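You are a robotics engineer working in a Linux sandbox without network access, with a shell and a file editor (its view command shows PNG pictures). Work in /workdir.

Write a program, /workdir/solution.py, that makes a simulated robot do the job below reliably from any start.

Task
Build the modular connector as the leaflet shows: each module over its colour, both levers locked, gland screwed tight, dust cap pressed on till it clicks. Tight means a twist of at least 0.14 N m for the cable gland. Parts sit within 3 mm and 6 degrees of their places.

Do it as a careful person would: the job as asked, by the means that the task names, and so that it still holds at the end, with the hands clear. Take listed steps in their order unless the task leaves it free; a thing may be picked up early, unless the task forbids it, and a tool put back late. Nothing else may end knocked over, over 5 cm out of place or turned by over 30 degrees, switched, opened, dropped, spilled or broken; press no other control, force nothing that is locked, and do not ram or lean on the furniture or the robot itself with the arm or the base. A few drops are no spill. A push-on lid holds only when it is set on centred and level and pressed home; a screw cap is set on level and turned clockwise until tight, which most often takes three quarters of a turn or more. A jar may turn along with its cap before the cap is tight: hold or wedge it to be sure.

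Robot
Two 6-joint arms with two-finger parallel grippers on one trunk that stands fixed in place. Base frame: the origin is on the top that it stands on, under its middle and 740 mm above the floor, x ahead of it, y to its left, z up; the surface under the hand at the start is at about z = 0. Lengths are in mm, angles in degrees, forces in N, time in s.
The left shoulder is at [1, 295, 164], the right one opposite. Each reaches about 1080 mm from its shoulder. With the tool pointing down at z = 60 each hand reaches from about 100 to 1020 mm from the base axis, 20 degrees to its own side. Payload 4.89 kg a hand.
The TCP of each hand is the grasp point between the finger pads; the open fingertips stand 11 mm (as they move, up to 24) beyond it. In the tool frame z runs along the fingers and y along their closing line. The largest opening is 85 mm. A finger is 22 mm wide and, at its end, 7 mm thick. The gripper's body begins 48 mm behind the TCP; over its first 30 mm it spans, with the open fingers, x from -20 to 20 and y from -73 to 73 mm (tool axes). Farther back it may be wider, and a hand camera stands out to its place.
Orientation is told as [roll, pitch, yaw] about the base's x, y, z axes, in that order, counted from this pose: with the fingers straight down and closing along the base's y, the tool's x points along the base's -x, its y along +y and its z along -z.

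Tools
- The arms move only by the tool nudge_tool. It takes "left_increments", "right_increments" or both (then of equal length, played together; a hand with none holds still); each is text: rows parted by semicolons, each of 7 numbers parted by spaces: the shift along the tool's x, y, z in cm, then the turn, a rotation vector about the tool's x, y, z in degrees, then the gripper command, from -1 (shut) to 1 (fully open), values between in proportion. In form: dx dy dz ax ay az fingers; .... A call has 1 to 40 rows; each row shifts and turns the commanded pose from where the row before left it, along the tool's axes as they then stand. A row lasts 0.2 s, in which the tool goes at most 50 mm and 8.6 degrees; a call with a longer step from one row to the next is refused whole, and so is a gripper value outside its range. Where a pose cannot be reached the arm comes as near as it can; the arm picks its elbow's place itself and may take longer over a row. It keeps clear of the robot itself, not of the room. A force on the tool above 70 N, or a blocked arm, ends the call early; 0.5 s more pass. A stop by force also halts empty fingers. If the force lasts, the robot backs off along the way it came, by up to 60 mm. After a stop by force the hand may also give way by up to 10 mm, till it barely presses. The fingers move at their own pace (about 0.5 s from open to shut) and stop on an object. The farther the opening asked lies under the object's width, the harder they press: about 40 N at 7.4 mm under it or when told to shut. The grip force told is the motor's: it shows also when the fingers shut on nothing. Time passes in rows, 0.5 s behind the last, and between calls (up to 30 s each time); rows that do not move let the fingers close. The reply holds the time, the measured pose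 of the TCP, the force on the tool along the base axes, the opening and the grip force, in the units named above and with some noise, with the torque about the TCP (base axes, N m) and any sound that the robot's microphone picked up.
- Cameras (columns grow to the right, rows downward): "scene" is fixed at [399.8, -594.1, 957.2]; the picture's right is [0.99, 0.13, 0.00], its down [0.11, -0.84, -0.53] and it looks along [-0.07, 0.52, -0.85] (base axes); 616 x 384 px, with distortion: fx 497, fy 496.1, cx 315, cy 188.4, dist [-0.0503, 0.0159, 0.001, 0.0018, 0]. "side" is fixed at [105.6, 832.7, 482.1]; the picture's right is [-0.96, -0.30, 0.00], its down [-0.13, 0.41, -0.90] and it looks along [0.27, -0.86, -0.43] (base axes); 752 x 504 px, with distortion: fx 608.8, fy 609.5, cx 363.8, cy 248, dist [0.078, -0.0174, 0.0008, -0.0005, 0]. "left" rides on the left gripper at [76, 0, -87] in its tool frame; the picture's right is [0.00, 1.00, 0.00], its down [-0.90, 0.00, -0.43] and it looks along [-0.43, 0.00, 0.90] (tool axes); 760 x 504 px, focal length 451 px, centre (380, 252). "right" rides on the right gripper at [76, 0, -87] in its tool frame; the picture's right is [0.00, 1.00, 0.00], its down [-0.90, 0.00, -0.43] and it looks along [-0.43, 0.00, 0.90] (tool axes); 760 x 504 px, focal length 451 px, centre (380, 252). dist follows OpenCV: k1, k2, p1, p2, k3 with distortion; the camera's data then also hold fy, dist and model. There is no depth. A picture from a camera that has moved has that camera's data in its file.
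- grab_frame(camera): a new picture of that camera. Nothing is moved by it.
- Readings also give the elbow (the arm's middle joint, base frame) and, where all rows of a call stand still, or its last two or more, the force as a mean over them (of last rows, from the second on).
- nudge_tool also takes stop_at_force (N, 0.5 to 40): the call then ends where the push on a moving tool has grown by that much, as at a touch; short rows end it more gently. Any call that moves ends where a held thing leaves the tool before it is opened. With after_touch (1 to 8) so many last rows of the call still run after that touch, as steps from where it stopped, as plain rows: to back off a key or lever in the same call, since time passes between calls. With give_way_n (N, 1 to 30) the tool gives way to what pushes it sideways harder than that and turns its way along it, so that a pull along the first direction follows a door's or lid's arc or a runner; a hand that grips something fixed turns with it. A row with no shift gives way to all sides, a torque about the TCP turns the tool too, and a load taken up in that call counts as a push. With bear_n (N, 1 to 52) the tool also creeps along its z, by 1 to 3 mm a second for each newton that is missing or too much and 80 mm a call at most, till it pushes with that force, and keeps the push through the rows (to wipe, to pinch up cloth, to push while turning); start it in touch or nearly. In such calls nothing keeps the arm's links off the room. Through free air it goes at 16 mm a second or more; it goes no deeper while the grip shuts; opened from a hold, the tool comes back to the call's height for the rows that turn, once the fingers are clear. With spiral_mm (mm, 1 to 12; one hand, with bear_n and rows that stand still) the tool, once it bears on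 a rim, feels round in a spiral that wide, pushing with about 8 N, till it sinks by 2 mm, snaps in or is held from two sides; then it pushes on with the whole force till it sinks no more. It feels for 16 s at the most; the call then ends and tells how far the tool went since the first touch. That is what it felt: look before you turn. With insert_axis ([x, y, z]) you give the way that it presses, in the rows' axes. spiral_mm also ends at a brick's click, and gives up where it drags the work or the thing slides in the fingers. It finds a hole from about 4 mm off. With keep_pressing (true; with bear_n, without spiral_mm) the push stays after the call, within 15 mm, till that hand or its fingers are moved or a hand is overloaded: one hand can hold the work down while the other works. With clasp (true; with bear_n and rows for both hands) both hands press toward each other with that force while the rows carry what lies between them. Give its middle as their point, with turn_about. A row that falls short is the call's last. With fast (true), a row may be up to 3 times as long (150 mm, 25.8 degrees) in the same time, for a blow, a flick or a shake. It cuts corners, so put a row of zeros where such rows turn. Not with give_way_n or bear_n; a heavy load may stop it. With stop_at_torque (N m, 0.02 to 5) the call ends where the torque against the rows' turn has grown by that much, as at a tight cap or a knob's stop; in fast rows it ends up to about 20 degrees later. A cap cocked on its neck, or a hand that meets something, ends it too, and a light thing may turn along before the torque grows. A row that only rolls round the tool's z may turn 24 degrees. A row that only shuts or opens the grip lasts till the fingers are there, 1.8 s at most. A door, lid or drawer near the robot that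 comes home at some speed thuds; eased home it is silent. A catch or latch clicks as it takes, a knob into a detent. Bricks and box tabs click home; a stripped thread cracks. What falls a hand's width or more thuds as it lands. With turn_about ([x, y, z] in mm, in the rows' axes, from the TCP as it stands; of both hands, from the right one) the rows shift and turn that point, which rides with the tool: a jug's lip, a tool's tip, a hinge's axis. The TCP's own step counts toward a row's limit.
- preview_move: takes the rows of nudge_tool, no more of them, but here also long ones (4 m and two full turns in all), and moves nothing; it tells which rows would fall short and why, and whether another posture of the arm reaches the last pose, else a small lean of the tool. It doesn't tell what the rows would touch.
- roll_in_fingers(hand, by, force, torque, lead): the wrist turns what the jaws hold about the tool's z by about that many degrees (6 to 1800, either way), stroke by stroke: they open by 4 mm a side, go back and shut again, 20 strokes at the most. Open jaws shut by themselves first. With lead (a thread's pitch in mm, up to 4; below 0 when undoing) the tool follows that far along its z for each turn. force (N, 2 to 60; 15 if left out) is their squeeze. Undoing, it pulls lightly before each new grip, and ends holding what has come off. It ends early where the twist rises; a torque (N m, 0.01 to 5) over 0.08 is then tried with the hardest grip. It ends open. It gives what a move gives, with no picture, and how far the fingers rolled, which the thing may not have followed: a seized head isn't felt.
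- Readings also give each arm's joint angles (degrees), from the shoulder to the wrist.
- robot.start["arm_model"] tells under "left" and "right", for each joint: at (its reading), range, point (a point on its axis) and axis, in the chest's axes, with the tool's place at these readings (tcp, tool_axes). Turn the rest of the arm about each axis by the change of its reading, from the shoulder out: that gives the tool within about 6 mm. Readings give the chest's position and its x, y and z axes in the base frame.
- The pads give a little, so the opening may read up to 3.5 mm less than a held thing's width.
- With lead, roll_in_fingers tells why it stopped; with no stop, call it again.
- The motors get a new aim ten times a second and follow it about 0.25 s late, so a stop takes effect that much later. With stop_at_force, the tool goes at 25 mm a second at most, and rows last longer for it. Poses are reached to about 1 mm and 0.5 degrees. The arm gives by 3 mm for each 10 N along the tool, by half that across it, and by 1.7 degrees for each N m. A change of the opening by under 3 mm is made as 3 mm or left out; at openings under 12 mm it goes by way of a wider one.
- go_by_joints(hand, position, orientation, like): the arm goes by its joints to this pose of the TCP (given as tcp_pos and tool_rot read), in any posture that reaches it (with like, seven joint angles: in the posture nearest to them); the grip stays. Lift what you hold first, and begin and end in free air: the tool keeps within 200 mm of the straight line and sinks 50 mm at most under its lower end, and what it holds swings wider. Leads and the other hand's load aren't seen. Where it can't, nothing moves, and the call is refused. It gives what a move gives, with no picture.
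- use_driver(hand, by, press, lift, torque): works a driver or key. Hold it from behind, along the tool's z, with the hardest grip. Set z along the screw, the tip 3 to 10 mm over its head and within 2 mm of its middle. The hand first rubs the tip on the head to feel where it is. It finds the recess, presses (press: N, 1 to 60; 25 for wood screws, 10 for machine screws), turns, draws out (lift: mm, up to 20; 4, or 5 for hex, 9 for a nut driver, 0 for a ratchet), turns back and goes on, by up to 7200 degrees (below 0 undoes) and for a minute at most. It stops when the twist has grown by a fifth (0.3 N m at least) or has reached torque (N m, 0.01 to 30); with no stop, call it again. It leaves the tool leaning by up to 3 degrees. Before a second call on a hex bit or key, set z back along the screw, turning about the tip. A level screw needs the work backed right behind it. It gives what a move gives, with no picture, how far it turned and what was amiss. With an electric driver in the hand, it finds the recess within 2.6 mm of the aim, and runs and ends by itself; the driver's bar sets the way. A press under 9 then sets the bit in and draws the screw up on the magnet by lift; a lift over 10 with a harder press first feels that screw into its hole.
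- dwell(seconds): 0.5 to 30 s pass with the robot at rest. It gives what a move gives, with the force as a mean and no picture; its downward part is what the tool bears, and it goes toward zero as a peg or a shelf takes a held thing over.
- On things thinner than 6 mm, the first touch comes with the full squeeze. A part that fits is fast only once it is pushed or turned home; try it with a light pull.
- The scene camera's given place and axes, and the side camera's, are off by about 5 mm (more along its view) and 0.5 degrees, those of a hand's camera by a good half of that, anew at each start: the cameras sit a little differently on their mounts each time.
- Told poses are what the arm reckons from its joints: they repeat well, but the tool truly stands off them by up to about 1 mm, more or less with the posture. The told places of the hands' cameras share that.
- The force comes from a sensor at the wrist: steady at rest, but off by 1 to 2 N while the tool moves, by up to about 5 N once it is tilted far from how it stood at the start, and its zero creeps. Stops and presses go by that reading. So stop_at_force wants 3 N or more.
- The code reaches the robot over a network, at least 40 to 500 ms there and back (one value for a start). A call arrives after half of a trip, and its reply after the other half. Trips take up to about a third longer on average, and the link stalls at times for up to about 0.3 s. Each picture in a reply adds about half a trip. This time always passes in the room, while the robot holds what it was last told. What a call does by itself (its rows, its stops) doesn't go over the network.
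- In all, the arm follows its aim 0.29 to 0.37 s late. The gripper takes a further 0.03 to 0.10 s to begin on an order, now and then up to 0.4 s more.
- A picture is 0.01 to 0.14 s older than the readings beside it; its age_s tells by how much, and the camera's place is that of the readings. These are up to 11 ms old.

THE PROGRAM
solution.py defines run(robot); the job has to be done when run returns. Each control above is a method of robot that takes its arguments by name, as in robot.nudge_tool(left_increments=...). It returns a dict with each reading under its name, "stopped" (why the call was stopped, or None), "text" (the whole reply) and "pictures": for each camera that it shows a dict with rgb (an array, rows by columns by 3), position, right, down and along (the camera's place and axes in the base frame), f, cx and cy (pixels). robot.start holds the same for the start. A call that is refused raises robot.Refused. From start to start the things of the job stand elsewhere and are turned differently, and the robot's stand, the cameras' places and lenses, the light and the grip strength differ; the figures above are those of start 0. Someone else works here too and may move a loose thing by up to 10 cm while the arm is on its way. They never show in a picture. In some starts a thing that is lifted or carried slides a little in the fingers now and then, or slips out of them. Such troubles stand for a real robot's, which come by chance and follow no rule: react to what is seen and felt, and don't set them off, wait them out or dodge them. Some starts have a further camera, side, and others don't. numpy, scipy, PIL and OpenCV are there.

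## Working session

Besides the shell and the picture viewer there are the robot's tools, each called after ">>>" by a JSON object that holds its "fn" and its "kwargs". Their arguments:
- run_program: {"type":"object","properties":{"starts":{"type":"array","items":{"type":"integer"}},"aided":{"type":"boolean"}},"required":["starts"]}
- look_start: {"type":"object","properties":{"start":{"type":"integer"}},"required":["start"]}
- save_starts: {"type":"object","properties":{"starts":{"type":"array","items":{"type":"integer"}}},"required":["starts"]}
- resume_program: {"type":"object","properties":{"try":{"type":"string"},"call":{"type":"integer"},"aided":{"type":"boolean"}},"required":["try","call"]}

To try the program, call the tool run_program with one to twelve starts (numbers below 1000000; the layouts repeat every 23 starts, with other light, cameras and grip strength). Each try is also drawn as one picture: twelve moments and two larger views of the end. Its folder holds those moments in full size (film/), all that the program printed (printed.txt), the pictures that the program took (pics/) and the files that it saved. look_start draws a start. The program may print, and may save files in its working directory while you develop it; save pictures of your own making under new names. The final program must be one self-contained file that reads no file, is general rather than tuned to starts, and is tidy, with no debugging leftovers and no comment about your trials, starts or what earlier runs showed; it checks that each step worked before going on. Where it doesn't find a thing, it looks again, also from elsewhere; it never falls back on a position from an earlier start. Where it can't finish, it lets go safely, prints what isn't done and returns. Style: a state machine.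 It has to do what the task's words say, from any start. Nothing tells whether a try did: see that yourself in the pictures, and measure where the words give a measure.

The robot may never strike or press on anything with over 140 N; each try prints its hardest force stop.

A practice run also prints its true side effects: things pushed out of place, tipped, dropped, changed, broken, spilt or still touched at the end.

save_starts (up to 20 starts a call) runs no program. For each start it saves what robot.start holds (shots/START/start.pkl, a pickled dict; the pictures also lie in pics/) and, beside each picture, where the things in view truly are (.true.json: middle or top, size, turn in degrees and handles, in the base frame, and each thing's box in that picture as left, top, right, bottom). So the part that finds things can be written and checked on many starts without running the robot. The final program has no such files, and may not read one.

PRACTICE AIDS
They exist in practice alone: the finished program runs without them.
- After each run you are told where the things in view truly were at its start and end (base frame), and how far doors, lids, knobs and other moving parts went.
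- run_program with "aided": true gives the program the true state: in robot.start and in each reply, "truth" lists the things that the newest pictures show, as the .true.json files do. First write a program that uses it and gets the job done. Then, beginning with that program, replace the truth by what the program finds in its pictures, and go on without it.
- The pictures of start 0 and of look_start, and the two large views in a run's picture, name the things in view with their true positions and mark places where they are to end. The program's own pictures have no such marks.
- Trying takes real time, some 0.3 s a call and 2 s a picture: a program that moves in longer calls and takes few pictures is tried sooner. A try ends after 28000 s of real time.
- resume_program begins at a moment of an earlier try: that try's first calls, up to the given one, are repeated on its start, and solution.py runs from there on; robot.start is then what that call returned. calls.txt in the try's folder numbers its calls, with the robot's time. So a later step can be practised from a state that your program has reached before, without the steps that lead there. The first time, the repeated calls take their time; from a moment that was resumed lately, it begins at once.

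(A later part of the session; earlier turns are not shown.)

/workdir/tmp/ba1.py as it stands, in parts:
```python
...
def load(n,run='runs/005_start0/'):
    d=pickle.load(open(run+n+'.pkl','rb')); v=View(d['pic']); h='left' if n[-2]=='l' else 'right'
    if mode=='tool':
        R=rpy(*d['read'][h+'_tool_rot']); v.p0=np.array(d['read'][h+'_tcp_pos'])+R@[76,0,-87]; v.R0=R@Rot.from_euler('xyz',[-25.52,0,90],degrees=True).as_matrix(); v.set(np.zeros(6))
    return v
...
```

```bash
cd /workdir; sed -n 1,400p src/e_*.py
```

```text
# ---------------------------------------------------------------- the job

BENCH = (90, 575, -570, 570)
OFF_LIMITS = np.array([box(2000, 2000, -100, -1), box(400, 2000, 0, 160, x=785),
                       pose(540, ry=36) @ box(200, 600, 0, 330, x=100)])
SURVEY_PLACES = ((420, -250), (290, -250), (290, 0), (420, 0), (420, 250), (290, 250))
SURVEY_SHIFTS = ((0, 0), (-40, 70), (40, -70))
HEADING = -47
CONVINCING, FAIR, FAINT = 0.55, 0.45, 0.33
ATTEMPTS = 5
SETBACKS = 6
STEP_LIMIT = 300
TIGHT = 0.24


class State(Enum):
    START = auto()
    STUDY_BASE = auto()
    FIND_PARTS = auto()
    NEXT = auto()
    SHIFT_BASE = auto()
    READ_LABEL = auto()
    LOCATE = auto()
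    SEARCH = auto()
    FETCH = auto()
    GRASP = auto()
    AIM = auto()
    FIND_BASE = auto()
    INSERT = auto()
    RELEASE = auto()
    VERIFY = auto()
    LOCK_LEVER = auto()
    TIGHTEN = auto()
    PRESS_CAP = auto()
    FINISH = auto()
    RECOVER = auto()
    GIVE_UP = auto()
    DONE = auto()


class Job:
    """Each state is the method of its name and returns the next state. A Setback leads to RECOVER."""

    def __init__(self, robot):
        self.robot = robot
        readings = dict(robot.start)
        self.left, self.right = Hand(robot, readings, "left"), Hand(robot, readings, "right")
        self.hand = self.right
        self.base = self.holder = None
        self.heading = HEADING
        self.parts, self.seated, self.locked = leaflet_parts(), [], []
        self.label_read = False
        self.due = self.part = None  # the part whose turn it is, and the one being handled
        self.grip = self.hold = self.hold_as_seen = None
        self.overview, self.failed_grips = [], []
        self.attempts = self.setbacks = 0
        self.trouble = ""

    def run(self):
        state, steps = State.START, 0
        while state is not State.DONE:
            steps += 1
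            if steps == STEP_LIMIT:
                state, self.trouble = State.GIVE_UP, "it takes too long"
            try:
                state = getattr(self, state.name.lower())()
            except (Setback, self.robot.Refused) as setback:
                self.trouble = str(setback)
                state = State.DONE if state is State.GIVE_UP else State.RECOVER

    # ------------------------------------------------------------ what is known of the bench

    def has(self, shape):
        return any(part.shape is shape for part in self.seated)

    def assembly_solids(self):
        return np.concatenate([RIM.solids] + [part.seat @ part.shape.solids for part in self.seated])

    def assembly(self):
        """The base with what is on it, known by the edges that show best from above."""
        marks, face, colour = [RIM.edges], BASE.face, BASE.colour
        for part in self.seated:
            edges = moved(part.shape.edges, part.seat)
            if part.shape in (FRAME, HOOD):
                marks, face, colour = [edges], carry(part.seat, part.shape.face), part.shape.colour
            elif part.shape in MODULES.values():
                marks.append(edges[edges[:, GROUP] == 1])
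            elif part.shape is GLAND:
                marks.append(edges)
        return Shape(joined(*marks), self.assembly_solids(), face, colour)

    def obstacles(self, with_base=True):
        """What stands on the bench, apart from the part in hand."""
        boxes = [self.holder @ HOLDER.solids]
        if with_base:
            boxes += [self.base @ FOOTPRINT, self.base @ self.assembly_solids()]
        for part in self.parts:
            if part not in self.seated and part is not self.part and part.pose is not None:
                boxes.append(part.pose @ part.posture.shape.solids)
            if part.shape is GASKET and part.rest is not None:
                boxes.append(part.rest @ GASKET_REST)
        return np.concatenate(boxes)

    def workable(self, base):
        """Whether each arm has room for its work on a base that stands there."""
        rollers = carry(base, [roller(end, LEVER_OPEN) for end in (-1, 1)])
        return base[0, 3] > 205 and not any(hand.cramped(x, y, 268) for hand in (self.left, self.right) for x, y, _ in rollers)

    def clear(self, hand, place, opening):
        """Whether the hand keeps off the bench, the things on it, and the leaflet and cartons behind it."""
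        return not collide(hand.boxes(place, opening + 2), np.concatenate([OFF_LIMITS, self.obstacles()]))

    def handy(self, hand, place, opening):
        """Whether the hand can come to that place and leave it with room to spare."""
        return hand.at_ease(place, at_height(place, self.height)) and all(
            self.clear(hand, place @ pose(z=-back), opening) for back in (0, 25, 45))

    def free_spots(self, hand, posture, near):
        """Poses with room for the part and for its next grip, the roomy and near ones first."""
        part, obstacles, grip = self.part, self.obstacles(), posture.grips[0]
        if part is not self.due:
            obstacles = np.concatenate([obstacles, self.due.pose @ grown(self.due.posture.shape.solids, 60)])
        places = [place for place in product(range(160, 461, 20), range(-320, 321, 20))
                  if not self.left.cramped(*place) and not self.right.cramped(*place)]
        places.sort(key=lambda place: norm(near[:2, 3] - place))
        taker = self.other(hand) if posture is part.upright and hand.name not in part.arms else hand
        for margin, (x, y), turn in product((45, 20), places, sorted(range(-180, 180, 30), key=abs)):
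            spot = pose(x, y, rz=yaw_of(near) + turn)
            if not collide(spot @ grown(posture.shape.solids, margin), obstacles) and self.handy(taker, spot @ grip.tool, grip.opening):
                yield spot

    def set_downs(self, hand, posture, hold, opening, near):
        """Ways to set the part down in that posture: its pose then, and the tool's."""
        part = self.part
        held = posture.own @ inv(part.posture.own) @ inv(hold)
        if held[2, 2] > -0.2 or posture.foot and part.rest is None:
            return
        if posture.foot:
            places = (part.rest @ pose(rz=turn) for turn in range(0, 360, 15 if part.shape.round else 180))
        else:
            places = self.free_spots(hand, posture, near)
        for spot in places:
            if self.handy(hand, pose(z=10 if posture.foot else 0) @ spot @ held, opening):
                yield spot, spot @ held

    @property
    def top(self):
        return max(carry(solid, CUBE)[:, 2].max() for solid in self.assembly_solids())

    @property
    def height(self):
        """At this height the tool carries any part over everything on the bench."""
        return max(self.top, *(part.posture.headroom for part in self.parts)) + 75

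    # ------------------------------------------------------------ looking

    def other(self, hand):
        return self.left if hand is self.right else self.right

    def use(self, hand):
        other = self.other(hand)
        if not other.parked:
            other.stand_by(self.height)
            if hand.parked:
                hand.stand_by(self.height)
            other.park()
        self.hand = hand

    def ready(self, hand):
        self.use(hand)
        if not hand.calibrated:
            self.learn_camera(hand)

    def survey(self, shift):
        self.use(self.hand)
        self.overview = []
        for x, y in SURVEY_PLACES[::-self.hand.side]:
            place = tool(x + shift[0], y + shift[1], 270, 0, -20)
            if self.hand.route(place, 235):
                self.hand.travel(place, 235)
                self.overview.append(self.hand.look())
        if not self.overview:
            raise Setback("the arm cannot get over the bench")

    def spot(self, views, shape, foot=0.0, area=BENCH):
        merit, place = find(views, shape, area, foot, 0 if shape.round else self.heading)[0]
        return place if merit > CONVINCING else None

    def seek(self, look_for):
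        """Surveys the bench, from changing places, till look_for finds something in the views."""
        for shift in SURVEY_SHIFTS:
            self.survey(shift)
            place = look_for(self.overview)
            if place is not None:
                return place
        raise Setback("it is nowhere to be seen")

    def spot_base(self, views, area=BENCH):
        return self.spot(views, self.assembly() if self.seated else BASE, area=area)

    def spot_holder(self, views):
        """The holder, with its x toward the bush."""
        holder = self.spot(views, HOLDER)
        if holder is None:
            return None
        return max((holder, holder @ pose(rz=180)), key=lambda way: recognise(views, BUSH, way @ IN_HOLDER[BUSH])[0])

    def traces(self, views, area, heading):
        """How and where the views may show a part that has gone astray, best first: merit, posture and pose."""
        part, obstacles, traces = self.part, self.obstacles(), []
        for posture in part.postures:
            for merit, place in find(views, posture.shape, area, posture.foot, heading):
                sighting = sight(views, posture.shape, place)
                off_its_rest = posture.foot and part.rest is not None and norm((place - part.rest)[:2, 3]) > 12
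                taken = not posture.foot and part.shape is not GASKET and collide(place @ box(4, 4, 0, 60)[None], obstacles)
                if not off_its_rest and not taken:
                    likely = 1.15 if part.shape.round and posture is not part.upright else 1
                    traces.append((likely * np.sqrt(merit * sighting.found), posture, sighting.pose))
        return sorted(traces, key=lambda trace: -trace[0])

    def guesses(self):
        """Places at which to look closely: where the part was, and then what surveys suggest."""
        yield from (place for place in (self.part.pose, self.part.rest) if place is not None)
        for shift in SURVEY_SHIFTS:
            self.survey(shift)
            tried = []
            for merit, _, place in self.traces(self.overview, BENCH, self.heading):
                if merit > 0.2 and len(tried) < 3 and all(norm((place - other)[:2, 3]) > 35 for other in tried):
                    tried.append(place)
                    yield place

    def close_views(self, place):
        x, y = place[:2, 3]
        hand = self.other(self.hand) if self.hand.cramped(x, y) else self.hand
        self.ready(hand)
        hand.opening, views = 85, []
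        for z, yaw in product((110, 200), (90, 0, -90, 180)):
            vantage = tool(x, y, z + 70 * self.part.long, yaw, -20) @ pose(x=-15)
            if len(views) < 3 and self.clear(hand, vantage, 85) and hand.route(vantage, self.height):
                hand.travel(vantage, self.height)
                views.append(hand.look())
        return views

    def sight_part(self, part, view):
        """The exact place of a waiting part, if it is where it was last seen."""
        shape = part.shape
        if shape in IN_HOLDER and part.pose[2, 3] < 10:
            holder = inv(IN_HOLDER[shape])
            shape = Shape(grouped([moved(HOLDER.edges[HOLDER.edges[:, GROUP] == 1], holder)], [moved(BUSH.edges, holder @ IN_HOLDER[BUSH])]),
                          holder @ np.concatenate([HOLDER.solids, IN_HOLDER[BUSH] @ BUSH.solids]))
        sighting = sight([view], shape, part.pose, reaches=(9, 6, 4, 2.5, 2))
        return sighting.pose if sighting.found > FAIR and sighting.seen > 0.5 else None

    def sight_base(self, view):
        """Renews the base's place; false if the view does not show it where it was."""
        sighting = max((sight([view], self.assembly(), self.base, (10, 10, 0, 0, 0, 1), reaches)
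                        for reaches in ((6, 4, 2.5, 2), (20, 14, 9, 6, 4, 2.5, 2))), key=lambda sighting: sighting.found)
        if sighting.found < FAIR or sighting.doubt > 0.4:
            return False
        self.base, self.heading = sighting.pose, yaw_of(sighting.pose)
        return True

    def calibrations(self, hand, views):
        """Fits of the camera's place to these views, begun with the camera nearer to the bench or farther from it."""
        for depth in (0, 6, -6):
            hand.mount = CAMERA @ pose(z=depth)
            places = {view: self.spot_base([view], around(self.base, 100)) for view in views}
            places = {view: place for view, place in places.items() if place is not None}
            if len(places) > 2:
                yield calibrate(hand.mount, places, self.assembly(), self.base)
        hand.mount = CAMERA

    def learn_camera(self, hand):
        """Views of the assembly from all sides tell how the camera really sits on the hand."""
        views, turn = [], 180 * (hand is self.right)
        for x, y, z, yaw in ((0, 0, 135, turn), (0, 60, 160, turn), (0, 0, 200, 90), (0, 0, 135, 90),
                             (0, 0, 135, turn - 180), (0, 0, 135, -90)):
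            vantage = self.base @ tool(x, y, z, yaw)
            if hand.route(vantage, self.height):
                hand.travel(vantage, self.height)
                views.append(hand.look())
        fits = [(mount, sighting) for mount, sighting in self.calibrations(hand, views) if sighting.found > 0.7]
        if not fits:
            raise Setback("the views of the base do not agree")
        hand.mount, sighting = max(fits, key=lambda fitted: fitted[1].found)
        hand.calibrated = True
        self.base, self.heading = sighting.pose, yaw_of(sighting.pose)

    def label_colours(self):
        """The modules' colours along the side of the base that faces the camera, if the label is there."""
        self.hand.travel(self.base @ tool(0, -10, 110, 90, 20), self.height)
        view = self.hand.look()
        patches = [view.colours(carry(self.base, spots((x - 3, x, x + 3), [-25.2], 26))) for x in SLOTS]
        if not all(len(patch) for patch in patches):
            return None
        colours = np.array([np.median(patch, axis=0) for patch in patches]).clip(0)
        colours *= sum(MODULES["white"].colour) / colours.sum(1).max()
        agreement = np.array([likeness(colours, shape.colour) for shape in MODULES.values()]).T
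        slots, choice = linear_sum_assignment(agreement, maximize=True)
        return [list(MODULES)[number] for number in choice] if np.median(agreement[slots, choice]) > 0.4 else None

    # ------------------------------------------------------------ states: getting ready

    def start(self):
        for hand in (self.left, self.right):
            hand.go(at_height(hand.pose, 400), tool(400, hand.side * 230, 400))
        self.left.park()
        return State.STUDY_BASE

    def study_base(self):
        self.base = self.seek(self.spot_base)
        self.learn_camera(self.right)
        return State.FIND_PARTS

    def find_parts(self):
        self.holder = self.spot_holder(self.overview)
        if self.holder is None:
            self.holder = self.seek(self.spot_holder)
        for part in self.parts:
            if part.shape in IN_HOLDER:
                part.pose = self.holder @ IN_HOLDER[part.shape]
            else:
                part.pose = self.spot(self.overview, part.shape, part.upright.foot)
            part.rest = part.pose if part.upright.foot else None
        return State.NEXT

    def next(self):
        self.part = None
        if len(self.locked) < 2 and not self.workable(self.base) and self.setbacks < 3:
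            return State.SHIFT_BASE
        if not self.label_read:
            return State.READ_LABEL
        if self.has(HOOD) and len(self.locked) < 2:
            return State.LOCK_LEVER
        if len(self.seated) == len(self.parts):
            return State.FINISH
        self.due = self.part = self.parts[len(self.seated)]
        return State.LOCATE

    def read_label(self):
        """Puts the modules in the order of the colours, which stand on one side of the base only."""
        self.use(self.right)
        colours = self.label_colours()
        if not colours:
            self.base = self.base @ pose(rz=180)
            self.heading = yaw_of(self.base)
            raise Setback("the colours on the base cannot be read")
        modules = {part.shape: part for part in self.parts}
        for number, (colour, x) in enumerate(zip(colours, SLOTS), FIRST_MODULE):
            self.parts[number] = modules[MODULES[colour]]
            self.parts[number].seat = pose(x, 0, 30)
        self.label_read = True
        return self.step_done()

    def base_shift(self):
        """The shortest free slide after which the arms can work on the base, and it no longer bars the way to the part."""
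        obstacles, rooms = self.obstacles(with_base=False), [NOTHING]
        if self.part is not None:
            rooms = [self.hand.boxes(self.part.pose @ grip.tool, grip.opening + 2) for grip in self.part.posture.grips]
            rooms = [room for room in rooms if not collide(room, obstacles)]
        solids = grown(np.concatenate([FOOTPRINT, self.assembly_solids()]), 4)
        for x, y in sorted(product(range(-100, 101, 10), repeat=2), key=norm):
            way = np.array([pose(share * x, share * y) @ self.base for share in (0.4, 0.8, 1.1)])
            if self.workable(way[1]) and any(not collide(way[1] @ solids, room) for room in rooms):
                if x == y == 0:
                    return None
                if not collide(way @ FOOTPRINT, obstacles):
                    return pose(x, y)
        return None

    def shift_base(self):
        self.count_attempt("the base stays in the way")
        shift = self.base_shift()
        if shift is None:
            raise Setback("there is no room for the base")
        hand = self.left if self.base[1, 3] < 0 else self.right
        self.ready(hand)
        self.part = None
        obstacles = self.obstacles(with_base=False)
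        for grip in (grip for x in (0, -30, 30) for grip in grips(50, 66, max(14, self.top - 60), (0, 180), x=x)):
            place = self.base @ grip.tool
            if not collide(hand.boxes(place, grip.opening), obstacles) and hand.route(place, self.height, shift @ place):
                self.slide_base(grip, shift)
                return State.NEXT
        raise Setback("no hand can get at the base")

    def slide_base(self, grip, shift):
        hand = self.hand
        hand.opening = grip.opening
        hand.travel(pose(z=110) @ self.base @ grip.tool, self.height)
        if not self.sight_base(hand.look()):
            raise Setback("the base is not where it was")
        hand.grip_from_above(self.base @ grip.tool, 0)
        hand.go(shift @ hand.pose, step=5, stop_at_force=15)
        self.base = at_height(hand.pose @ inv(grip.tool), 0)
        self.base = with_yaw(self.base, yaw_of(self.base))
        hand.let_go(grip.opening)
```

```bash
cd /workdir; sed -n 401,800p src/e_*.py; cat dev/hook.py
```

```text
    def find_base(self):
        """Looks for a base that is no longer where it was."""
        self.count_attempt("the base cannot be seen well enough")
        self.hand.go(at_height(self.hand.pose, 250))
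        self.base = self.seek(self.spot_base)
        self.heading = yaw_of(self.base)
        return State.AIM if self.hand.holding else State.NEXT

    def count_attempt(self, trouble):
        self.attempts += 1
        if self.attempts > ATTEMPTS:
            raise Setback(trouble)

    def step_done(self):
        self.attempts = self.setbacks = 0
        return State.NEXT

    # ------------------------------------------------------------ states: fitting one part

    def choose(self, hand, choice):
        """Takes up the first of the grips that the hand can make and that has not just failed; false if there is none."""
        for grip in choice:
            place = self.part.pose @ grip.tool
            failed = any((abs(place - other) < (0.25, 0.25, 0.25, 6)).all() for other in self.failed_grips)
            if not failed and self.clear(hand, place, grip.opening):
                self.ready(hand)
                if hand.route(pose(z=110) @ place, self.height, place):
                    self.grip = grip
                    return True
        return False

    def locate(self):
        part = self.part
        if part.pose is None or part.posture is not part.upright:
            return State.FETCH if part.pose is not None and part.posture.steady else State.SEARCH
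        hands = [hand for hand in (self.hand, self.other(self.hand)) if hand.name in part.arms]
        return State.GRASP if any(self.choose(hand, part.fitting) for hand in hands) else State.FETCH

    def search(self):
        """Finds out where and how a part rests that has been moved or has fallen."""
        part, best = self.part, (0, None, None)
        for guess in self.guesses():
            views = self.close_views(guess)
            traces = self.traces(views, around(guess, 110 if part.long else 45), yaw_of(guess)) if views else []
            best = max([best, *traces], key=lambda trace: trace[0])
            if best[0] > CONVINCING:
                break
        if best[0] < FAINT:
            raise Setback("it is nowhere to be seen")
        _, posture, place = best
        if posture is part.posture is part.upright and part.pose is not None and norm((place - part.pose)[:2, 3]) < 5:
            posture = part.askew
        part.posture, part.pose = posture, place
        return State.NEXT if part.posture is part.upright else State.FETCH

    def take(self):
        """Grips the part, after a look from high and one from near if it stands upright. False if it has been moved."""
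        part, hand, grip = self.part, self.hand, self.grip
        hand.opening = grip.opening
        hand.travel(pose(z=110 + 10 * self.attempts) @ part.pose @ grip.tool, self.height)
        for near in (False, True) if part.posture is part.upright else ():
            if near:
                hand.go(pose(z=40 + 7 * self.attempts) @ part.pose @ grip.tool, step=30)
            place = self.sight_part(part, hand.look())
            if place is None:
                return False
            part.pose = place
        place, part.pose = part.pose @ grip.tool, None
        squeeze = part.squeeze if part.posture is part.upright else 0
        self.failed_grips = [*self.failed_grips[-1:], place]
        hand.grip_from_above(place, squeeze)
        error = inv(hand.pose) @ place
        if not squeeze and not max(1, grip.width - 3.5) < hand.width < grip.width + 5.5:
            raise Setback("the fingers missed it")
        self.failed_grips = []
        # The jaws bring a part to their middle and turn it square to them.
        self.hold, hand.holding = pose(error[0, 3], 0, error[2, 3], ry=rotvec(error)[1]) @ inv(grip.tool), True
        return True

    def fetch(self):
        """Sets a part down so that it can be gripped for its seat, or a step nearer to that. Else the base or a neighbour has to make room."""
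        self.count_attempt("no hand can get at it")
        part, resting = self.part, self.part.pose
        for posture, hand, turn in product(part.next_postures, (self.hand, self.other(self.hand)), part.posture.turns):
            part.pose = resting @ pose(rz=turn)
            useful = (grip for grip in part.posture.grips if any(self.set_downs(hand, posture, inv(grip.tool), grip.opening, resting)))
            if self.choose(hand, useful):
                if not self.take():
                    return State.SEARCH
                hand.lift(self.height - hand.pose[2, 3])
                self.put_down()
                return State.NEXT
        if self.base_shift() is not None:
            return State.SHIFT_BASE
        neighbours = [other for other in self.parts
                      if other is not part and other not in self.seated and other.pose is not None and not other.posture.foot
                      and collide(part.pose @ grown(part.posture.shape.solids, 90), other.pose @ other.posture.shape.solids)]
        if not neighbours:
            part.pose = None
            raise Setback("no hand can get at it")
        self.part = min(neighbours, key=lambda other: norm((other.pose - part.pose)[:2, 3]) - 45 * other.long)
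        return State.FETCH

    def put_down(self):
        """Where it touches down too early, the place is changed twice at most; after that the part itself must hang low."""
        part, hand, early_touches = self.part, self.hand, 0
        for posture in part.next_postures:
            for spot, place in islice(self.set_downs(hand, posture, self.hold, self.grip.opening, hand.pose @ self.hold), 30):
                height = 28 if posture.foot else 50
                above, away = pose(z=height) @ place, place @ pose(z=-45)
                if not hand.route(above, self.height, place, away, pose(z=60) @ away):
                    continue
                hand.travel(above, self.height)
                if posture.foot:
                    hand.settle(above, carry(inv(place), [spot[:3, 3]]))
                hand.lower(height + 4)
                if posture.foot and hand.pose[2, 3] > place[2, 3] + 13:
                    hand.press(8, rows=0, spiral_mm=2.5, insert_axis=hand.down)
                    hand.ease()
                elif not posture.foot and hand.pose[2, 3] > place[2, 3] + 8 and early_touches < 2:
                    early_touches += 1
                    continue
                hand.let_go(hand.width + 14)
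                part.posture, part.pose = posture, part.rest if posture.foot else spot
                return
        raise Setback("there is no free place for it")

    def sight_held(self, view, hold, slack):
        shape = self.part.shape
        if shape is GASKET:
            shape = Shape(moved(shape.edges, np.diag([1, self.hand.width / self.grip.width, 1, 1])), NOTHING)
        return sight([view], shape, view.tool @ hold, slack, (5, 3, 2))

    def follow_slide(self, view):
        """Corrects the hold by what the part has slid in the fingers since it was last seen there."""
        part, hand = self.part, self.hand
        if part.shape is PIN:
            return
        slack = (2, 0.3, 3, 0.3, 3, 0.3) if part.long else (0, 0, 3, 0, 0, 0)
        sightings = [self.sight_held(view, pose(z=slide) @ self.hold_as_seen, slack) for slide in (0, 3, 6, 9, 12)]
        best = max(sightings, key=lambda sighting: sighting.found)
        if part.shape is GASKET and best.found < 0.4:
            hand.holding = False
            raise Setback("it slipped out of the fingers")
        if best.found > CONVINCING:
            as_seen = inv(view.tool) @ best.pose
            self.hold, self.hold_as_seen = as_seen @ inv(self.hold_as_seen) @ self.hold, as_seen

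    def grasp(self):
        part, hand = self.part, self.hand
        if not self.take():
            self.count_attempt("it is never where it was seen")
            return State.SEARCH
        slack = (5, 1, 0.5, 0, 0, 0) if part.shape.round else (5, 1, 5, 1, 5, 1)
        self.hold_as_seen = inv(hand.pose) @ self.sight_held(hand.look(), self.hold, slack).pose
        self.attempts, hand.heard = 0, ""
        hand.lift(max(40, self.height - hand.pose[2, 3]))
        return State.AIM

    def seat_of_tool(self):
        """Where the tool is when the part that it holds sits in its place."""
        seat = self.base @ self.part.seat
        if self.part.shape in (GLAND, CAP):
            wound_up = 120 - self.hand.wrist_yaw(tool(*seat[:3, 3]))[1]
            seat = with_yaw(seat, wound_up - yaw_of(inv(self.hold)))
        return seat @ inv(self.hold)

    def aim(self):
        part, hand = self.part, self.hand
        if part.long:
            vantage = at_height(self.base @ pose(y=85) @ inv(self.base) @ self.seat_of_tool(), self.height)
        else:
            vantage = pose(z=max(60, 130 - self.seat_of_tool()[2, 3])) @ self.seat_of_tool() @ pose(x=-30)
        hand.travel(vantage, self.height)
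        view = hand.look()
        self.follow_slide(view)
        seen = self.sight_base(view.without(hand.pose @ self.hold @ part.shape.solids))
        return State.INSERT if seen else State.FIND_BASE

    def insert(self):
        part, hand = self.part, self.hand
        above = pose(z=part.hover) @ self.seat_of_tool()
        hand.go(at_height(above, max(hand.pose[2, 3], above[2, 3])), above, step=25)
        corners = spots((-60, 60) if part.long else [0], [0] if part.shape.round else (-15, 15), part.entry - part.hover)
        hand.settle(above, carry(self.hold, corners))
        if part.shape is GASKET:
            self.follow_slide(hand.look())
            hand.lower(self.gap() - 6, force=4, step=2)
        else:
            hand.lower(part.hover + 4)
            if self.gap() > 1.5:
                self.follow_slide(hand.look())
            if self.stuck():
                hand.press(8, rows=0, spiral_mm=2.5)
                hand.ease()
                self.follow_slide(hand.look())
        if self.stuck():
            hand.go(at_height(hand.pose, above[2, 3]), step=15)
            self.count_attempt("it does not go in")
            return State.AIM
        return State.TIGHTEN if part.shape is GLAND else State.RELEASE

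    def gap(self):
        """How high the held part stands over its seat."""
        return (self.hand.pose @ self.hold)[2, 3] - self.part.seat[2, 3]

    def stuck(self):
        return self.gap() > 0.6 * self.part.entry

    def release(self):
        self.hand.let_go(self.grip.opening)
        self.part.pose = self.base @ self.part.seat
        return State.PRESS_CAP if self.part.shape is CAP else State.VERIFY

    def touch_top(self):
        """Comes down on the part with shut fingers; returns how high it stands over its seat."""
        part, hand = self.part, self.hand
        top = carry(part.seat @ part.shape.solids[-1], [0, 0, 1])[2] + fingertip(0)
        hand.opening = 0
        hand.travel(self.base @ tool(36 if part.shape is HOOD else part.seat[0, 3], 0, top + 25, 90), top + 25)
        hand.lower(32)
        return hand.pose[2, 3] - top

    def sight_seated(self, part):
        """How high the part stands over its seat, or None if no view shows it there."""
        hand = self.hand
        hand.opening = 85
        for shift in (pose(x=-15), pose(-15, 0, -20, rz=-60), pose(x=-20, rz=120)):
            hand.go(at_height(hand.pose, max(140, part.seat[2, 3] + 105)) @ shift)
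            view = hand.look()
            others = np.concatenate([NOTHING] + [other.seat @ other.shape.solids for other in self.seated if other is not part])
            if self.sight_base(view):
                sighting = sight([view.without(self.base @ others)], part.shape, self.base @ part.seat,
                                 (0.5, 0.5, 4, 1, 1, 1), (9, 6, 4, 2.5, 2))
                if sighting.found > FAIR:
                    return sighting.pose[2, 3] - part.seat[2, 3]
        return None

    def verify(self):
        """By sight; where that leaves a doubt, by touch."""
        part = self.part
        self.seated.append(part)
        gap = None if part.shape is PIN else self.sight_seated(part)
        if part.shape is not GASKET and (gap is None or not -3 < gap < 1.5):
            gap = self.touch_top()
            self.hand.lift(30)
        if gap is None or not -5 < gap < 2.5:
            self.seated.pop()
            raise Setback("it is not in its place")
        return self.step_done()

    # ------------------------------------------------------------ states: levers, gland and cap

    def lever_is_up(self, view, end):
        """The dark roller hides the bench where it stands."""
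        locked, open_ = (view.colours(carry(self.base, spots((-2, 0, 2), np.linspace(-24, 24, 13), 0) + roller(end, angle)))
                         for angle in (LEVER_LOCKED, LEVER_OPEN))
        return len(locked) > 5 and len(open_) > 5 and np.median(locked[:, 1]) < 0.45 * np.median(open_[:, 1])

    def lock_lever(self):
        """One hand holds the hood down while the other swings a lever up by its roller."""
        end = -1 if -1 not in self.locked else 1
        on_left = (carry(self.base, [end, 0, 0]) - self.base[:3, 3])[1] > 0
        turner, holder = (self.left, self.right) if on_left else (self.right, self.left)
        for hand in sorted((turner, holder), key=lambda hand: hand.parked):
            hand.stand_by(self.height)
        self.hand, outward = turner, 0 if end < 0 else 180

        def on_roller(angle):
            return self.base @ tool(*roller(end, angle), outward, lean) @ pose(z=6 - fingertip(ROLLER + 3))

        for lean in (15, 12, 9, 6, 3):
            if turner.route(on_roller(LEVER_OPEN) @ pose(ry=-2), self.height, on_roller(LEVER_LOCKED)):
                break
        turner.opening = ROLLER + 12
        turner.travel(on_roller(LEVER_OPEN) @ pose(z=-150), self.height)
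        view = turner.look()
        if not self.sight_base(view):
            return State.FIND_BASE
        last = LEVER_LOCKED - 9 if self.lever_is_up(view, end) else LEVER_OPEN

        holder.opening = 0
        on_hood = self.base @ tool(end * 36, 0, 100, outward + 180, 27 - lean) @ pose(z=-fingertip(0))
        holder.travel(on_hood @ pose(z=-12), self.height)
        holder.go(on_hood @ pose(z=6), step=3, stop_at_force=5)
        holder.press(40, keep_pressing=True, insert_axis=holder.down)

        turner.go(on_roller(last) @ pose(z=-50), step=30)
        turner.go(on_roller(last), step=6, stop_at_force=10)
        if turner.pose[2, 3] > on_roller(last)[2, 3] + 4:
            raise Setback("the fingers do not get to the lever")
        turner.grip(0)
        if turner.width < ROLLER - 5:
            raise Setback("the fingers missed the lever")
        for angle in [angle for angle in (10, 20, 26, 32, 38, 44, 48, 52, 54) if angle > last]:
            reply = turner.go(*map(on_roller, np.linspace(last, angle, 5)[1:]), start=on_roller(last), stop_at_force=30)
            last = angle
            if reply["stopped"] or angle > 46 and norm(turner.read("ft_force")) > 20:
                break
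        turner.go(on_roller(LEVER_LOCKED), start=on_roller(last))
        turner.grip(ROLLER + 12)
        holder.go(holder.pose @ pose(z=-60), step=15)
        holder.opening = 85
        holder.stand_by(self.height)
        turner.go(turner.pose @ pose(z=-110), step=25)
        view = turner.look()
        self.sight_base(view)
        if last < LEVER_LOCKED - 3 or not self.lever_is_up(view, end):
            raise Setback("a lever is not locked")
        self.locked.append(end)
        return self.step_done()

    def tighten(self):
        """Turns the gland stroke by stroke, and bears on it meanwhile so that the base does not turn along."""
        hand, part = self.hand, self.part
        wound_up, zero = hand.pose, hand.twist
        for stroke in range(1, 10):
            hand.press(20, rows=37, turn=6, stop_at_torque=0.13)
            for force in range(20, 40):
                hand.press(force, rows=1, turn=2)
                twist = hand.twist - zero
                if not 0.1 < twist < TIGHT:
                    break
            hand.ease()
            if twist >= TIGHT and self.gap() < -3:
                part.seat = pose(z=89)
                return State.RELEASE
            hand.holding = False
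            hand.grip(self.grip.opening)
            hand.go(at_height(wound_up, max(hand.pose[2, 3], wound_up[2, 3] - stroke - 1.5)), turn=23)
            hand.grip(0)
        raise Setback("the gland does not come tight")

    def press_cap(self):
        hand = self.hand
        self.touch_top()
        for force in (20, 30, 40, 50):
            if "snap" not in hand.heard:
                hand.press(force)
        hand.lift(40, step=15)
        if "snap" not in hand.heard:
            raise Setback("the cap does not click")
        self.part.seat = pose(z=127)
        return State.VERIFY

    # ------------------------------------------------------------ states: the end

    def finish(self):
        self.hand.stand_by(self.height)
        print("The connector is built.")
        return State.DONE

    def free_hands(self):
        """Puts down what is held, and takes both hands up and away from the work."""
        hand, other = self.hand, self.other(self.hand)
        if not hand.holding:
            hand.grip(min(85, hand.width + 12))
        if not other.parked:
            other.let_go(other.opening)
            other.stand_by(self.height)
        hand.go(hand.pose @ pose(z=-30), step=15)
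        hand.lift(max(0, self.height - hand.pose[2, 3]))
        self.use(hand)
        if hand.holding:
            self.put_down()

    def recover(self):
        """After every second setback in a row, the base's place is doubted too."""
        self.attempts, self.setbacks = 0, self.setbacks + 1
        if self.setbacks > SETBACKS:
            return State.GIVE_UP
        self.free_hands()
        if self.holder is None:
            return State.STUDY_BASE
        return State.NEXT if self.setbacks % 2 else State.FIND_BASE

    def give_up(self):
        steps = [part.name for part in self.parts if part not in self.seated] + ["a lever"] * (2 - len(self.locked))
        print(f"Stopped because {self.trouble}. Not done: {', '.join(steps)}.")
        self.free_hands()
        self.hand.stand_by(self.height)
        return State.DONE


def run(robot):
    Job(robot).run()


# ======== development log
import pickle as _pk, traceback as _tb
np.set_printoptions(precision=2,suppress=True,linewidth=200)
_D=dict(n=0,pic=0,truth={},clock=0,job=None)
def _log(*a): print(*a,file=open('log.txt','a'))
def _p6(P): return np.r_[P[:3,3],Rotation.from_matrix(P[:3,:3]).as_euler('xyz',degrees=True)]
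class _R:
    def __init__(s,r): s._r=r; s.start=r.start; s.Refused=r.Refused
    def __getattr__(s,k):
        f=getattr(s._r,k)
        def g(**a):
            if _D['n']>_D.get('limit',1800): raise SystemExit('call limit')
            r=f(**a); _D['n']+=1; _D['clock']=r.get('clock',_D['clock'])
            for t in r.get('truth') or []: _D['truth'][t['name']]=t
            if k=='grab_frame': _D['last']=r.get('truth')
            if k not in('grab_frame','preview_move'):
                h='left' if 'left_increments' in a or a.get('hand')=='left' else 'right'; o={x:y for x,y in a.items() if 'incr' not in x}
                ex={x:y for x,y in r.items() if not(x.startswith(('left_','right_','chest')) or 'joints allow' in x or 'stopped in' in x or 'stops so far' in x or x in('text','clock','truth','pictures','stopped'))}
                _log('     .',_D['n'],r['clock'],h[0],*(str(r[h+'_'+x]).replace(' ','') for x in('tcp_pos','tool_rot','ft_force')),'T',r[h+'_wrist_torque'][2],'w',r[h+'_gripper_width'],r[h+'_grip_force'],o or '',('STOP '+r['stopped'][:75]) if r['stopped'] else '',('EXTRA '+str(ex)[:300]) if ex else '')
            return r
        return g
_NM={'gasket':'profile gasket','hood':'connector hood',**{c+' module':n+' module' for n,c in zip('power pin air signal control earth'.split(),MODULES)}}
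_vi=View.__init__
def _view(s,picture,hand):
    _vi(s,picture,hand); _D['pic']+=1; s.n=_D['pic']; J=_D['job']
    p=dict(picture); p['png']=cv2.imencode('.jpg',p.pop('rgb')[...,::-1],[cv2.IMWRITE_JPEG_QUALITY,97,cv2.IMWRITE_JPEG_SAMPLING_FACTOR,0x111111])[1]
    _pk.dump(dict(n=s.n,call=_D['n'],tag=_D.get('state'),hand=hand.name,pic=p,tool=hand.pose,width=hand.width,truth=_D.get('last'),mount=hand.mount,base=J.base,hold=J.hold,part=J.part and J.part.name,ppose=J.part and J.part.pose,seated=len(J.seated)),open('v.pkl','ab'))
    t=[t for t in _D.get('last') or [] if J.part and t['name']==_NM.get(J.part.name,J.part.name)]
    _log('   pic',s.n,'call',_D['n'],*(('truth',t[0]['centre'],t[0]['yaw'],'tilt',t[0]['tilt'],'in tool',carry(inv(hand.pose),t[0]['centre']).round(1)) if t else ()))
View.__init__=_view
_sight=sight
def sight(views,shape,guess,*a,**k):
    s=_sight(views,shape,guess,*a,**k); f=_tb.extract_stack(limit=2)[0].name
    if f not in('recognise','traces') and(f!='sight_held' or s.found>.5): _log('   ',f,'#%d'%views[0].n,'d',_p6(inv(guess)@s.pose),'at',_p6(s.pose)[[0,1,2,5]],'seen/found/doubt',np.array([s.seen,s.found,s.doubt]))
    return s
_find=find
def find(*a,**k):
    r=_find(*a,**k); _D['state'].startswith('search') or len(a[0])==1 or _log('    find',[(round(float(m),2),_p6(p)[[0,1,5]].round().tolist()) for m,p in r[:2]]); return r
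_tr=Job.traces
def _traces(J,*a):
    r=_tr(J,*a); _log('    traces',[(round(float(m),2),J.part.postures.index(q),_p6(p)[[0,1,5]].round().tolist()) for m,q,p in r[:3]]); return r
Job.traces=_traces
_cal=calibrate
def calibrate(m,views,*a):
    m,s=_cal(m,views,*a); _log('    calibrate',len(views),_p6(inv(CAMERA)@m),np.array([s.seen,s.found])); return m,s
def _dump(J):
    plain=lambda o,skip:{k:v for k,v in vars(o).items() if k not in skip}
    return dict(job=plain(J,('robot','left','right','hand','parts','seated','part','overview','start','grip','due')),grip=J.grip and vars(J.grip),hand=J.hand.name,part=J.part and J.part.name,seated=[p.name for p in J.seated],
      parts=[dict(name=p.name,pose=p.pose,rest=p.rest,seat=p.seat,pi=(p.postures+[p.askew]).index(p.posture)) for p in J.parts],hands={h.name:plain(h,('robot','readings','random')) for h in(J.left,J.right)})
def _load(J,d):
    vars(J).update(d['job']); J.hand=getattr(J,d['hand'])
    for n,h in d['hands'].items(): vars(getattr(J,n)).update(h)
    by={p.name:p for p in leaflet_parts()}; J.parts=[by[p['name']] for p in d['parts']] or J.parts; J.label_read=d['job'].get('label_read',bool(d['parts']))
    for p,q in zip(J.parts,d['parts']):
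        vars(p).update(q); p.posture=(p.postures+[p.askew])[q.get('pi',0)]
        if 'rest' not in q: p.rest=J.holder@IN_HOLDER[p.shape] if p.shape in IN_HOLDER else J.gasket_rest if p.shape is GASKET else None
    J.grip=Grip(**d['grip']) if d.get('grip') else None
    by={p.name:p for p in J.parts}; J.due=J.part=by.get(d['part']); J.seated=[by[n] for n in d['seated']]
_RESUME=None
def _before(J,name): return name
def _wrap(name):
    f=getattr(Job,name)
    def g(s):
        _D['state']=name+':'+(s.part.name if s.part else ''); _log('STATE',_D['state'],'call',_D['n'],'t',_D['clock'])
        _pk.dump((_D['n'],name,_dump(s)),open('s.pkl','ab'))
        try: return f(s)
        except Exception as e: _log('SETBACK',_D['state'],repr(e)[:300]); raise
    setattr(Job,name,g)
for _s in State:
    if _s is not State.DONE: _wrap(_s.name.lower())
def run(robot):
    _D['job']=J=Job(_R(robot))
    if _RESUME:
        import base64; _D['n'],name,d=_pk.loads(base64.b64decode(_RESUME)); _load(J,d); J.start=lambda:State[_before(J,name).upper()]
    J.run(); _log('END',_D['clock'],_D['n'],_D['pic'])
```

```bash
cd /workdir; cp -r src bak/src_051; cat tmp/t9.py; echo ----; cat tmp/t10.py; echo ----; cat tmp/ed.py; ls runs | tail -30; python3 - <<'E'
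import json,glob
for s in range(23):
    f=glob.glob(f'shots/{s}/pics/*scene.true.json')
    if not f: continue
    d=json.load(open(f[0]))
    d=d if isinstance(d,list) else d.get('things',d)
    for t in d:
        if 'leaflet' in t['name'] or 'carton' in t['name']:
            print(s,{k:v for k,v in t.items() if k not in('box',)})
E
```

```text
import sys,pickle,glob,os
sys.path.insert(0,'/workdir'); os.chdir('/tmp')
src=''.join(open(f).read() for f in sorted(glob.glob('/workdir/src/[a-e]_*.py')))+open('/workdir/dev/hook.py').read()
exec(src)
def state(run,call,name):
    f=open(glob.glob(f'/workdir/runs/{run}')[0]+'/s.pkl','rb')
    while True:
        n,nm,d=pickle.load(f)
        if n==call and nm==name: break
    J=Job(type('R',(),dict(start={}))); _load(J,d); return J
if __name__=='__main__':
  for run,call in(('046_start88',511),('046_start89',567),('046_start90',444),('046_start90',194)):
    J=state(run,call,'fetch'); P=J.part; print(run,P.name,'part',_p6(P.pose)[[0,1,5]],'base',_p6(J.base)[[0,1,5]],'holder',_p6(J.holder)[[0,1,5]],'in base',(inv(J.base)@P.pose)[:2,3],'in holder',(inv(J.holder)@P.pose)[:2,3])
    obs=J.obstacles()
    for g in P.posture.grips:
        b=J.right.boxes(P.pose@g.tool,g.opening+2)
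        hit=sorted({j for i in range(len(b)) for j in range(len(obs)) if collide(b[i:i+1],obs[j:j+1])})
        print(hit,end=' ')
    print()
----
__name__='x'; exec(open('/workdir/tmp/t9.py').read())
import time
J=state('050_start201',387,'fetch'); P=J.part; H=J.right
print('stretch',norm(H.joints(pose(379.6,190.6,42.8,-.5,59.6,89.9)@DOWN)[2]-(60,-420,164)))
g=P.posture.grips[0]; t0=time.time()
for s,p in islice(J.set_downs(H,P.posture.then,inv(g.tool),g.opening,P.pose),4): print(_p6(s)[[0,1,5]],_p6(p@inv(DOWN)))
print(time.time()-t0)
----
def sub(f,a,b):
    f={'a':'src/a_geometry.py','b':'src/b_vision.py','c':'src/c_parts.py','d':'src/d_hand.py','e':'src/e_job.py','h':'dev/hook.py'}.get(f,f)
    s=open(f).read(); assert s.count(a)==1,(f,s.count(a),a); open(f,'w').write(s.replace(a,b))
def between(f,a,b,new):
    f={'a':'src/a_geometry.py','b':'src/b_vision.py','c':'src/c_parts.py','d':'src/d_hand.py','e':'src/e_job.py','h':'dev/hook.py'}.get(f,f)
    s=open(f).read(); i=s.index(a); j=s.index(b,i) if b else len(s); open(f,'w').write(s[:i]+new+s[j:])
044_start86
045_start101
045_start87
045_start94
045_start96
046_start88
046_start89
046_start90
046_start91
047_start88
048_start90
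049_start200
049_start201
049_start202
049_start203
049_start204
049_start205
049_start206
049_start207
049_start208
049_start209
049_start210
049_start211
050_start201
051_start102
051_start103
051_start104
051_start105
051_start106
051_start107
0 {'name': 'leaflet', 'centre': [641.0, -18.0, 133.0], 'size': [420.0, 193.0, 265.0], 'yaw': -103.0, 'tilt': 0, 'foot_top_z': [0.0, 265.0]}
0 {'name': 'parts carton', 'centre': [695.0, -420.0, 75.0], 'size': [280.0, 200.0, 150.0], 'yaw': -92.0, 'tilt': 0, 'foot_top_z': [0.0, 150.0]}
1 {'name': 'leaflet', 'centre': [633.0, 17.0, 133.0], 'size': [420.0, 193.0, 265.0], 'yaw': -76.0, 'tilt': 0, 'foot_top_z': [0.0, 265.0]}
1 {'name': 'parts carton', 'centre': [695.0, -420.0, 75.0], 'size': [280.0, 200.0, 150.0], 'yaw': -92.0, 'tilt': 0, 'foot_top_z': [0.0, 150.0]}
2 {'name': 'leaflet', 'centre': [631.0, 10.0, 133.0], 'size': [420.0, 193.0, 265.0], 'yaw': -98.0, 'tilt': 0, 'foot_top_z': [0.0, 265.0]}
2 {'name': 'parts carton', 'centre': [695.0, -420.0, 75.0], 'size': [280.0, 200.0, 150.0], 'yaw': -92.0, 'tilt': 0, 'foot_top_z': [0.0, 150.0]}
3 {'name': 'leaflet', 'centre': [636.0, 7.0, 133.0], 'size': [420.0, 193.0, 265.0], 'yaw': -86.0, 'tilt': 0, 'foot_top_z': [0.0, 265.0]}
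3 {'name': 'parts carton', 'centre': [695.0, -420.0, 75.0], 'size': [280.0, 200.0, 150.0], 'yaw': -92.0, 'tilt': 0, 'foot_top_z': [0.0, 150.0]}
4 {'name': 'parts carton', 'centre': [695.0, -420.0, 75.0], 'size': [280.0, 200.0, 150.0], 'yaw': -92.0, 'tilt': 0, 'foot_top_z': [0.0, 150.0]}
4 {'name': 'leaflet', 'centre': [650.0, -29.0, 133.0], 'size': [420.0, 193.0, 265.0], 'yaw': -106.0, 'tilt': 0, 'foot_top_z': [0.0, 265.0]}
5 {'name': 'parts carton', 'centre': [695.0, -420.0, 75.0], 'size': [280.0, 200.0, 150.0], 'yaw': -92.0, 'tilt': 0, 'foot_top_z': [0.0, 150.0]}
5 {'name': 'leaflet', 'centre': [643.0, -50.0, 133.0], 'size': [420.0, 193.0, 265.0], 'yaw': -89.0, 'tilt': 0, 'foot_top_z': [0.0, 265.0]}
6 {'name': 'leaflet', 'centre': [664.0, -23.0, 133.0], 'size': [420.0, 193.0, 265.0], 'yaw': -94.0, 'tilt': 0, 'foot_top_z': [0.0, 265.0]}
6 {'name': 'parts carton', 'centre': [695.0, -420.0, 75.0], 'size': [280.0, 200.0, 150.0], 'yaw': -92.0, 'tilt': 0, 'foot_top_z': [0.0, 150.0]}
7 {'name': 'leaflet', 'centre': [618.0, -25.0, 133.0], 'size': [420.0, 193.0, 265.0], 'yaw': -90.0, 'tilt': 0, 'foot_top_z': [0.0, 265.0]}
8 {'name': 'parts carton', 'centre': [695.0, -420.0, 75.0], 'size': [280.0, 200.0, 150.0], 'yaw': -92.0, 'tilt': 0, 'foot_top_z': [0.0, 150.0]}
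8 {'name': 'leaflet', 'centre': [647.0, 34.0, 133.0], 'size': [420.0, 193.0, 265.0], 'yaw': -84.0, 'tilt': 0, 'foot_top_z': [0.0, 265.0]}
9 {'name': 'leaflet', 'centre': [655.0, -25.0, 133.0], 'size': [420.0, 193.0, 265.0], 'yaw': -85.0, 'tilt': 0, 'foot_top_z': [0.0, 265.0]}
9 {'name': 'parts carton', 'centre': [695.0, -420.0, 75.0], 'size': [280.0, 200.0, 150.0], 'yaw': -92.0, 'tilt': 0, 'foot_top_z': [0.0, 150.0]}
10 {'name': 'leaflet', 'centre': [633.0, -22.0, 133.0], 'size': [420.0, 193.0, 265.0], 'yaw': -89.0, 'tilt': 0, 'foot_top_z': [0.0, 265.0]}
10 {'name': 'parts carton', 'centre': [695.0, -420.0, 75.0], 'size': [280.0, 200.0, 150.0], 'yaw': -92.0, 'tilt': 0, 'foot_top_z': [0.0, 150.0]}
11 {'name': 'leaflet', 'centre': [665.0, -9.0, 133.0], 'size': [420.0, 193.0, 265.0], 'yaw': -85.0, 'tilt': 0, 'foot_top_z': [0.0, 265.0]}
11 {'name': 'parts carton', 'centre': [695.0, -420.0, 75.0], 'size': [280.0, 200.0, 150.0], 'yaw': -92.0, 'tilt': 0, 'foot_top_z': [0.0, 150.0]}
12 {'name': 'leaflet', 'centre': [649.0, 54.0, 133.0], 'size': [420.0, 193.0, 265.0], 'yaw': -90.0, 'tilt': 0, 'foot_top_z': [0.0, 265.0]}
12 {'name': 'parts carton', 'centre': [695.0, 450.0, 75.0], 'size': [280.0, 200.0, 150.0], 'yaw': -87.0, 'tilt': 0, 'foot_top_z': [0.0, 150.0]}
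13 {'name': 'parts carton', 'centre': [695.0, -420.0, 75.0], 'size': [280.0, 200.0, 150.0], 'yaw': -92.0, 'tilt': 0, 'foot_top_z': [0.0, 150.0]}
13 {'name': 'leaflet', 'centre': [639.0, 34.0, 133.0], 'size': [420.0, 193.0, 265.0], 'yaw': -104.0, 'tilt': 0, 'foot_top_z': [0.0, 265.0]}
14 {'name': 'leaflet', 'centre': [664.0, 18.0, 133.0], 'size': [420.0, 193.0, 265.0], 'yaw': -99.0, 'tilt': 0, 'foot_top_z': [0.0, 265.0]}
14 {'name': 'parts carton', 'centre': [695.0, -420.0, 75.0], 'size': [280.0, 200.0, 150.0], 'yaw': -92.0, 'tilt': 0, 'foot_top_z': [0.0, 150.0]}
15 {'name': 'parts carton', 'centre': [695.0, 450.0, 75.0], 'size': [280.0, 200.0, 150.0], 'yaw': -87.0, 'tilt': 0, 'foot_top_z': [0.0, 150.0]}
15 {'name': 'parts carton', 'centre': [695.0, -420.0, 75.0], 'size': [280.0, 200.0, 150.0], 'yaw': -92.0, 'tilt': 0, 'foot_top_z': [0.0, 150.0]}
16 {'name': 'leaflet', 'centre': [619.0, 70.0, 133.0], 'size': [420.0, 193.0, 265.0], 'yaw': -88.0, 'tilt': 0, 'foot_top_z': [0.0, 265.0]}
16 {'name': 'parts carton', 'centre': [695.0, -420.0, 75.0], 'size': [280.0, 200.0, 150.0], 'yaw': -92.0, 'tilt': 0, 'foot_top_z': [0.0, 150.0]}
17 {'name': 'leaflet', 'centre': [636.0, 47.0, 133.0], 'size': [420.0, 193.0, 265.0], 'yaw': -74.0, 'tilt': 0, 'foot_top_z': [0.0, 265.0]}
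17 {'name': 'parts carton', 'centre': [695.0, -420.0, 75.0], 'size': [280.0, 200.0, 150.0], 'yaw': -92.0, 'tilt': 0, 'foot_top_z': [0.0, 150.0]}
18 {'name': 'parts carton', 'centre': [695.0, -420.0, 75.0], 'size': [280.0, 200.0, 150.0], 'yaw': -92.0, 'tilt': 0, 'foot_top_z': [0.0, 150.0]}
18 {'name': 'leaflet', 'centre': [654.0, -20.0, 133.0], 'size': [420.0, 193.0, 265.0], 'yaw': -101.0, 'tilt': 0, 'foot_top_z': [0.0, 265.0]}
19 {'name': 'leaflet', 'centre': [650.0, -2.0, 133.0], 'size': [420.0, 193.0, 265.0], 'yaw': -85.0, 'tilt': 0, 'foot_top_z': [0.0, 265.0]}
19 {'name': 'parts carton', 'centre': [695.0, -420.0, 75.0], 'size': [280.0, 200.0, 150.0], 'yaw': -92.0, 'tilt': 0, 'foot_top_z': [0.0, 150.0]}
20 {'name': 'parts carton', 'centre': [695.0, -420.0, 75.0], 'size': [280.0, 200.0, 150.0], 'yaw': -92.0, 'tilt': 0, 'foot_top_z': [0.0, 150.0]}
20 {'name': 'leaflet', 'centre': [658.0, -22.0, 133.0], 'size': [420.0, 193.0, 265.0], 'yaw': -84.0, 'tilt': 0, 'foot_top_z': [0.0, 265.0]}
21 {'name': 'leaflet', 'centre': [653.0, -8.0, 133.0], 'size': [420.0, 193.0, 265.0], 'yaw': -90.0, 'tilt': 0, 'foot_top_z': [0.0, 265.0]}
21 {'name': 'parts carton', 'centre': [695.0, -420.0, 75.0], 'size': [280.0, 200.0, 150.0], 'yaw': -92.0, 'tilt': 0, 'foot_top_z': [0.0, 150.0]}
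22 {'name': 'leaflet', 'centre': [655.0, -6.0, 133.0], 'size': [420.0, 193.0, 265.0], 'yaw': -111.0, 'tilt': 0, 'foot_top_z': [0.0, 265.0]}
22 {'name': 'parts carton', 'centre': [695.0, -420.0, 75.0], 'size': [280.0, 200.0, 150.0], 'yaw': -92.0, 'tilt': 0, 'foot_top_z': [0.0, 150.0]}
```

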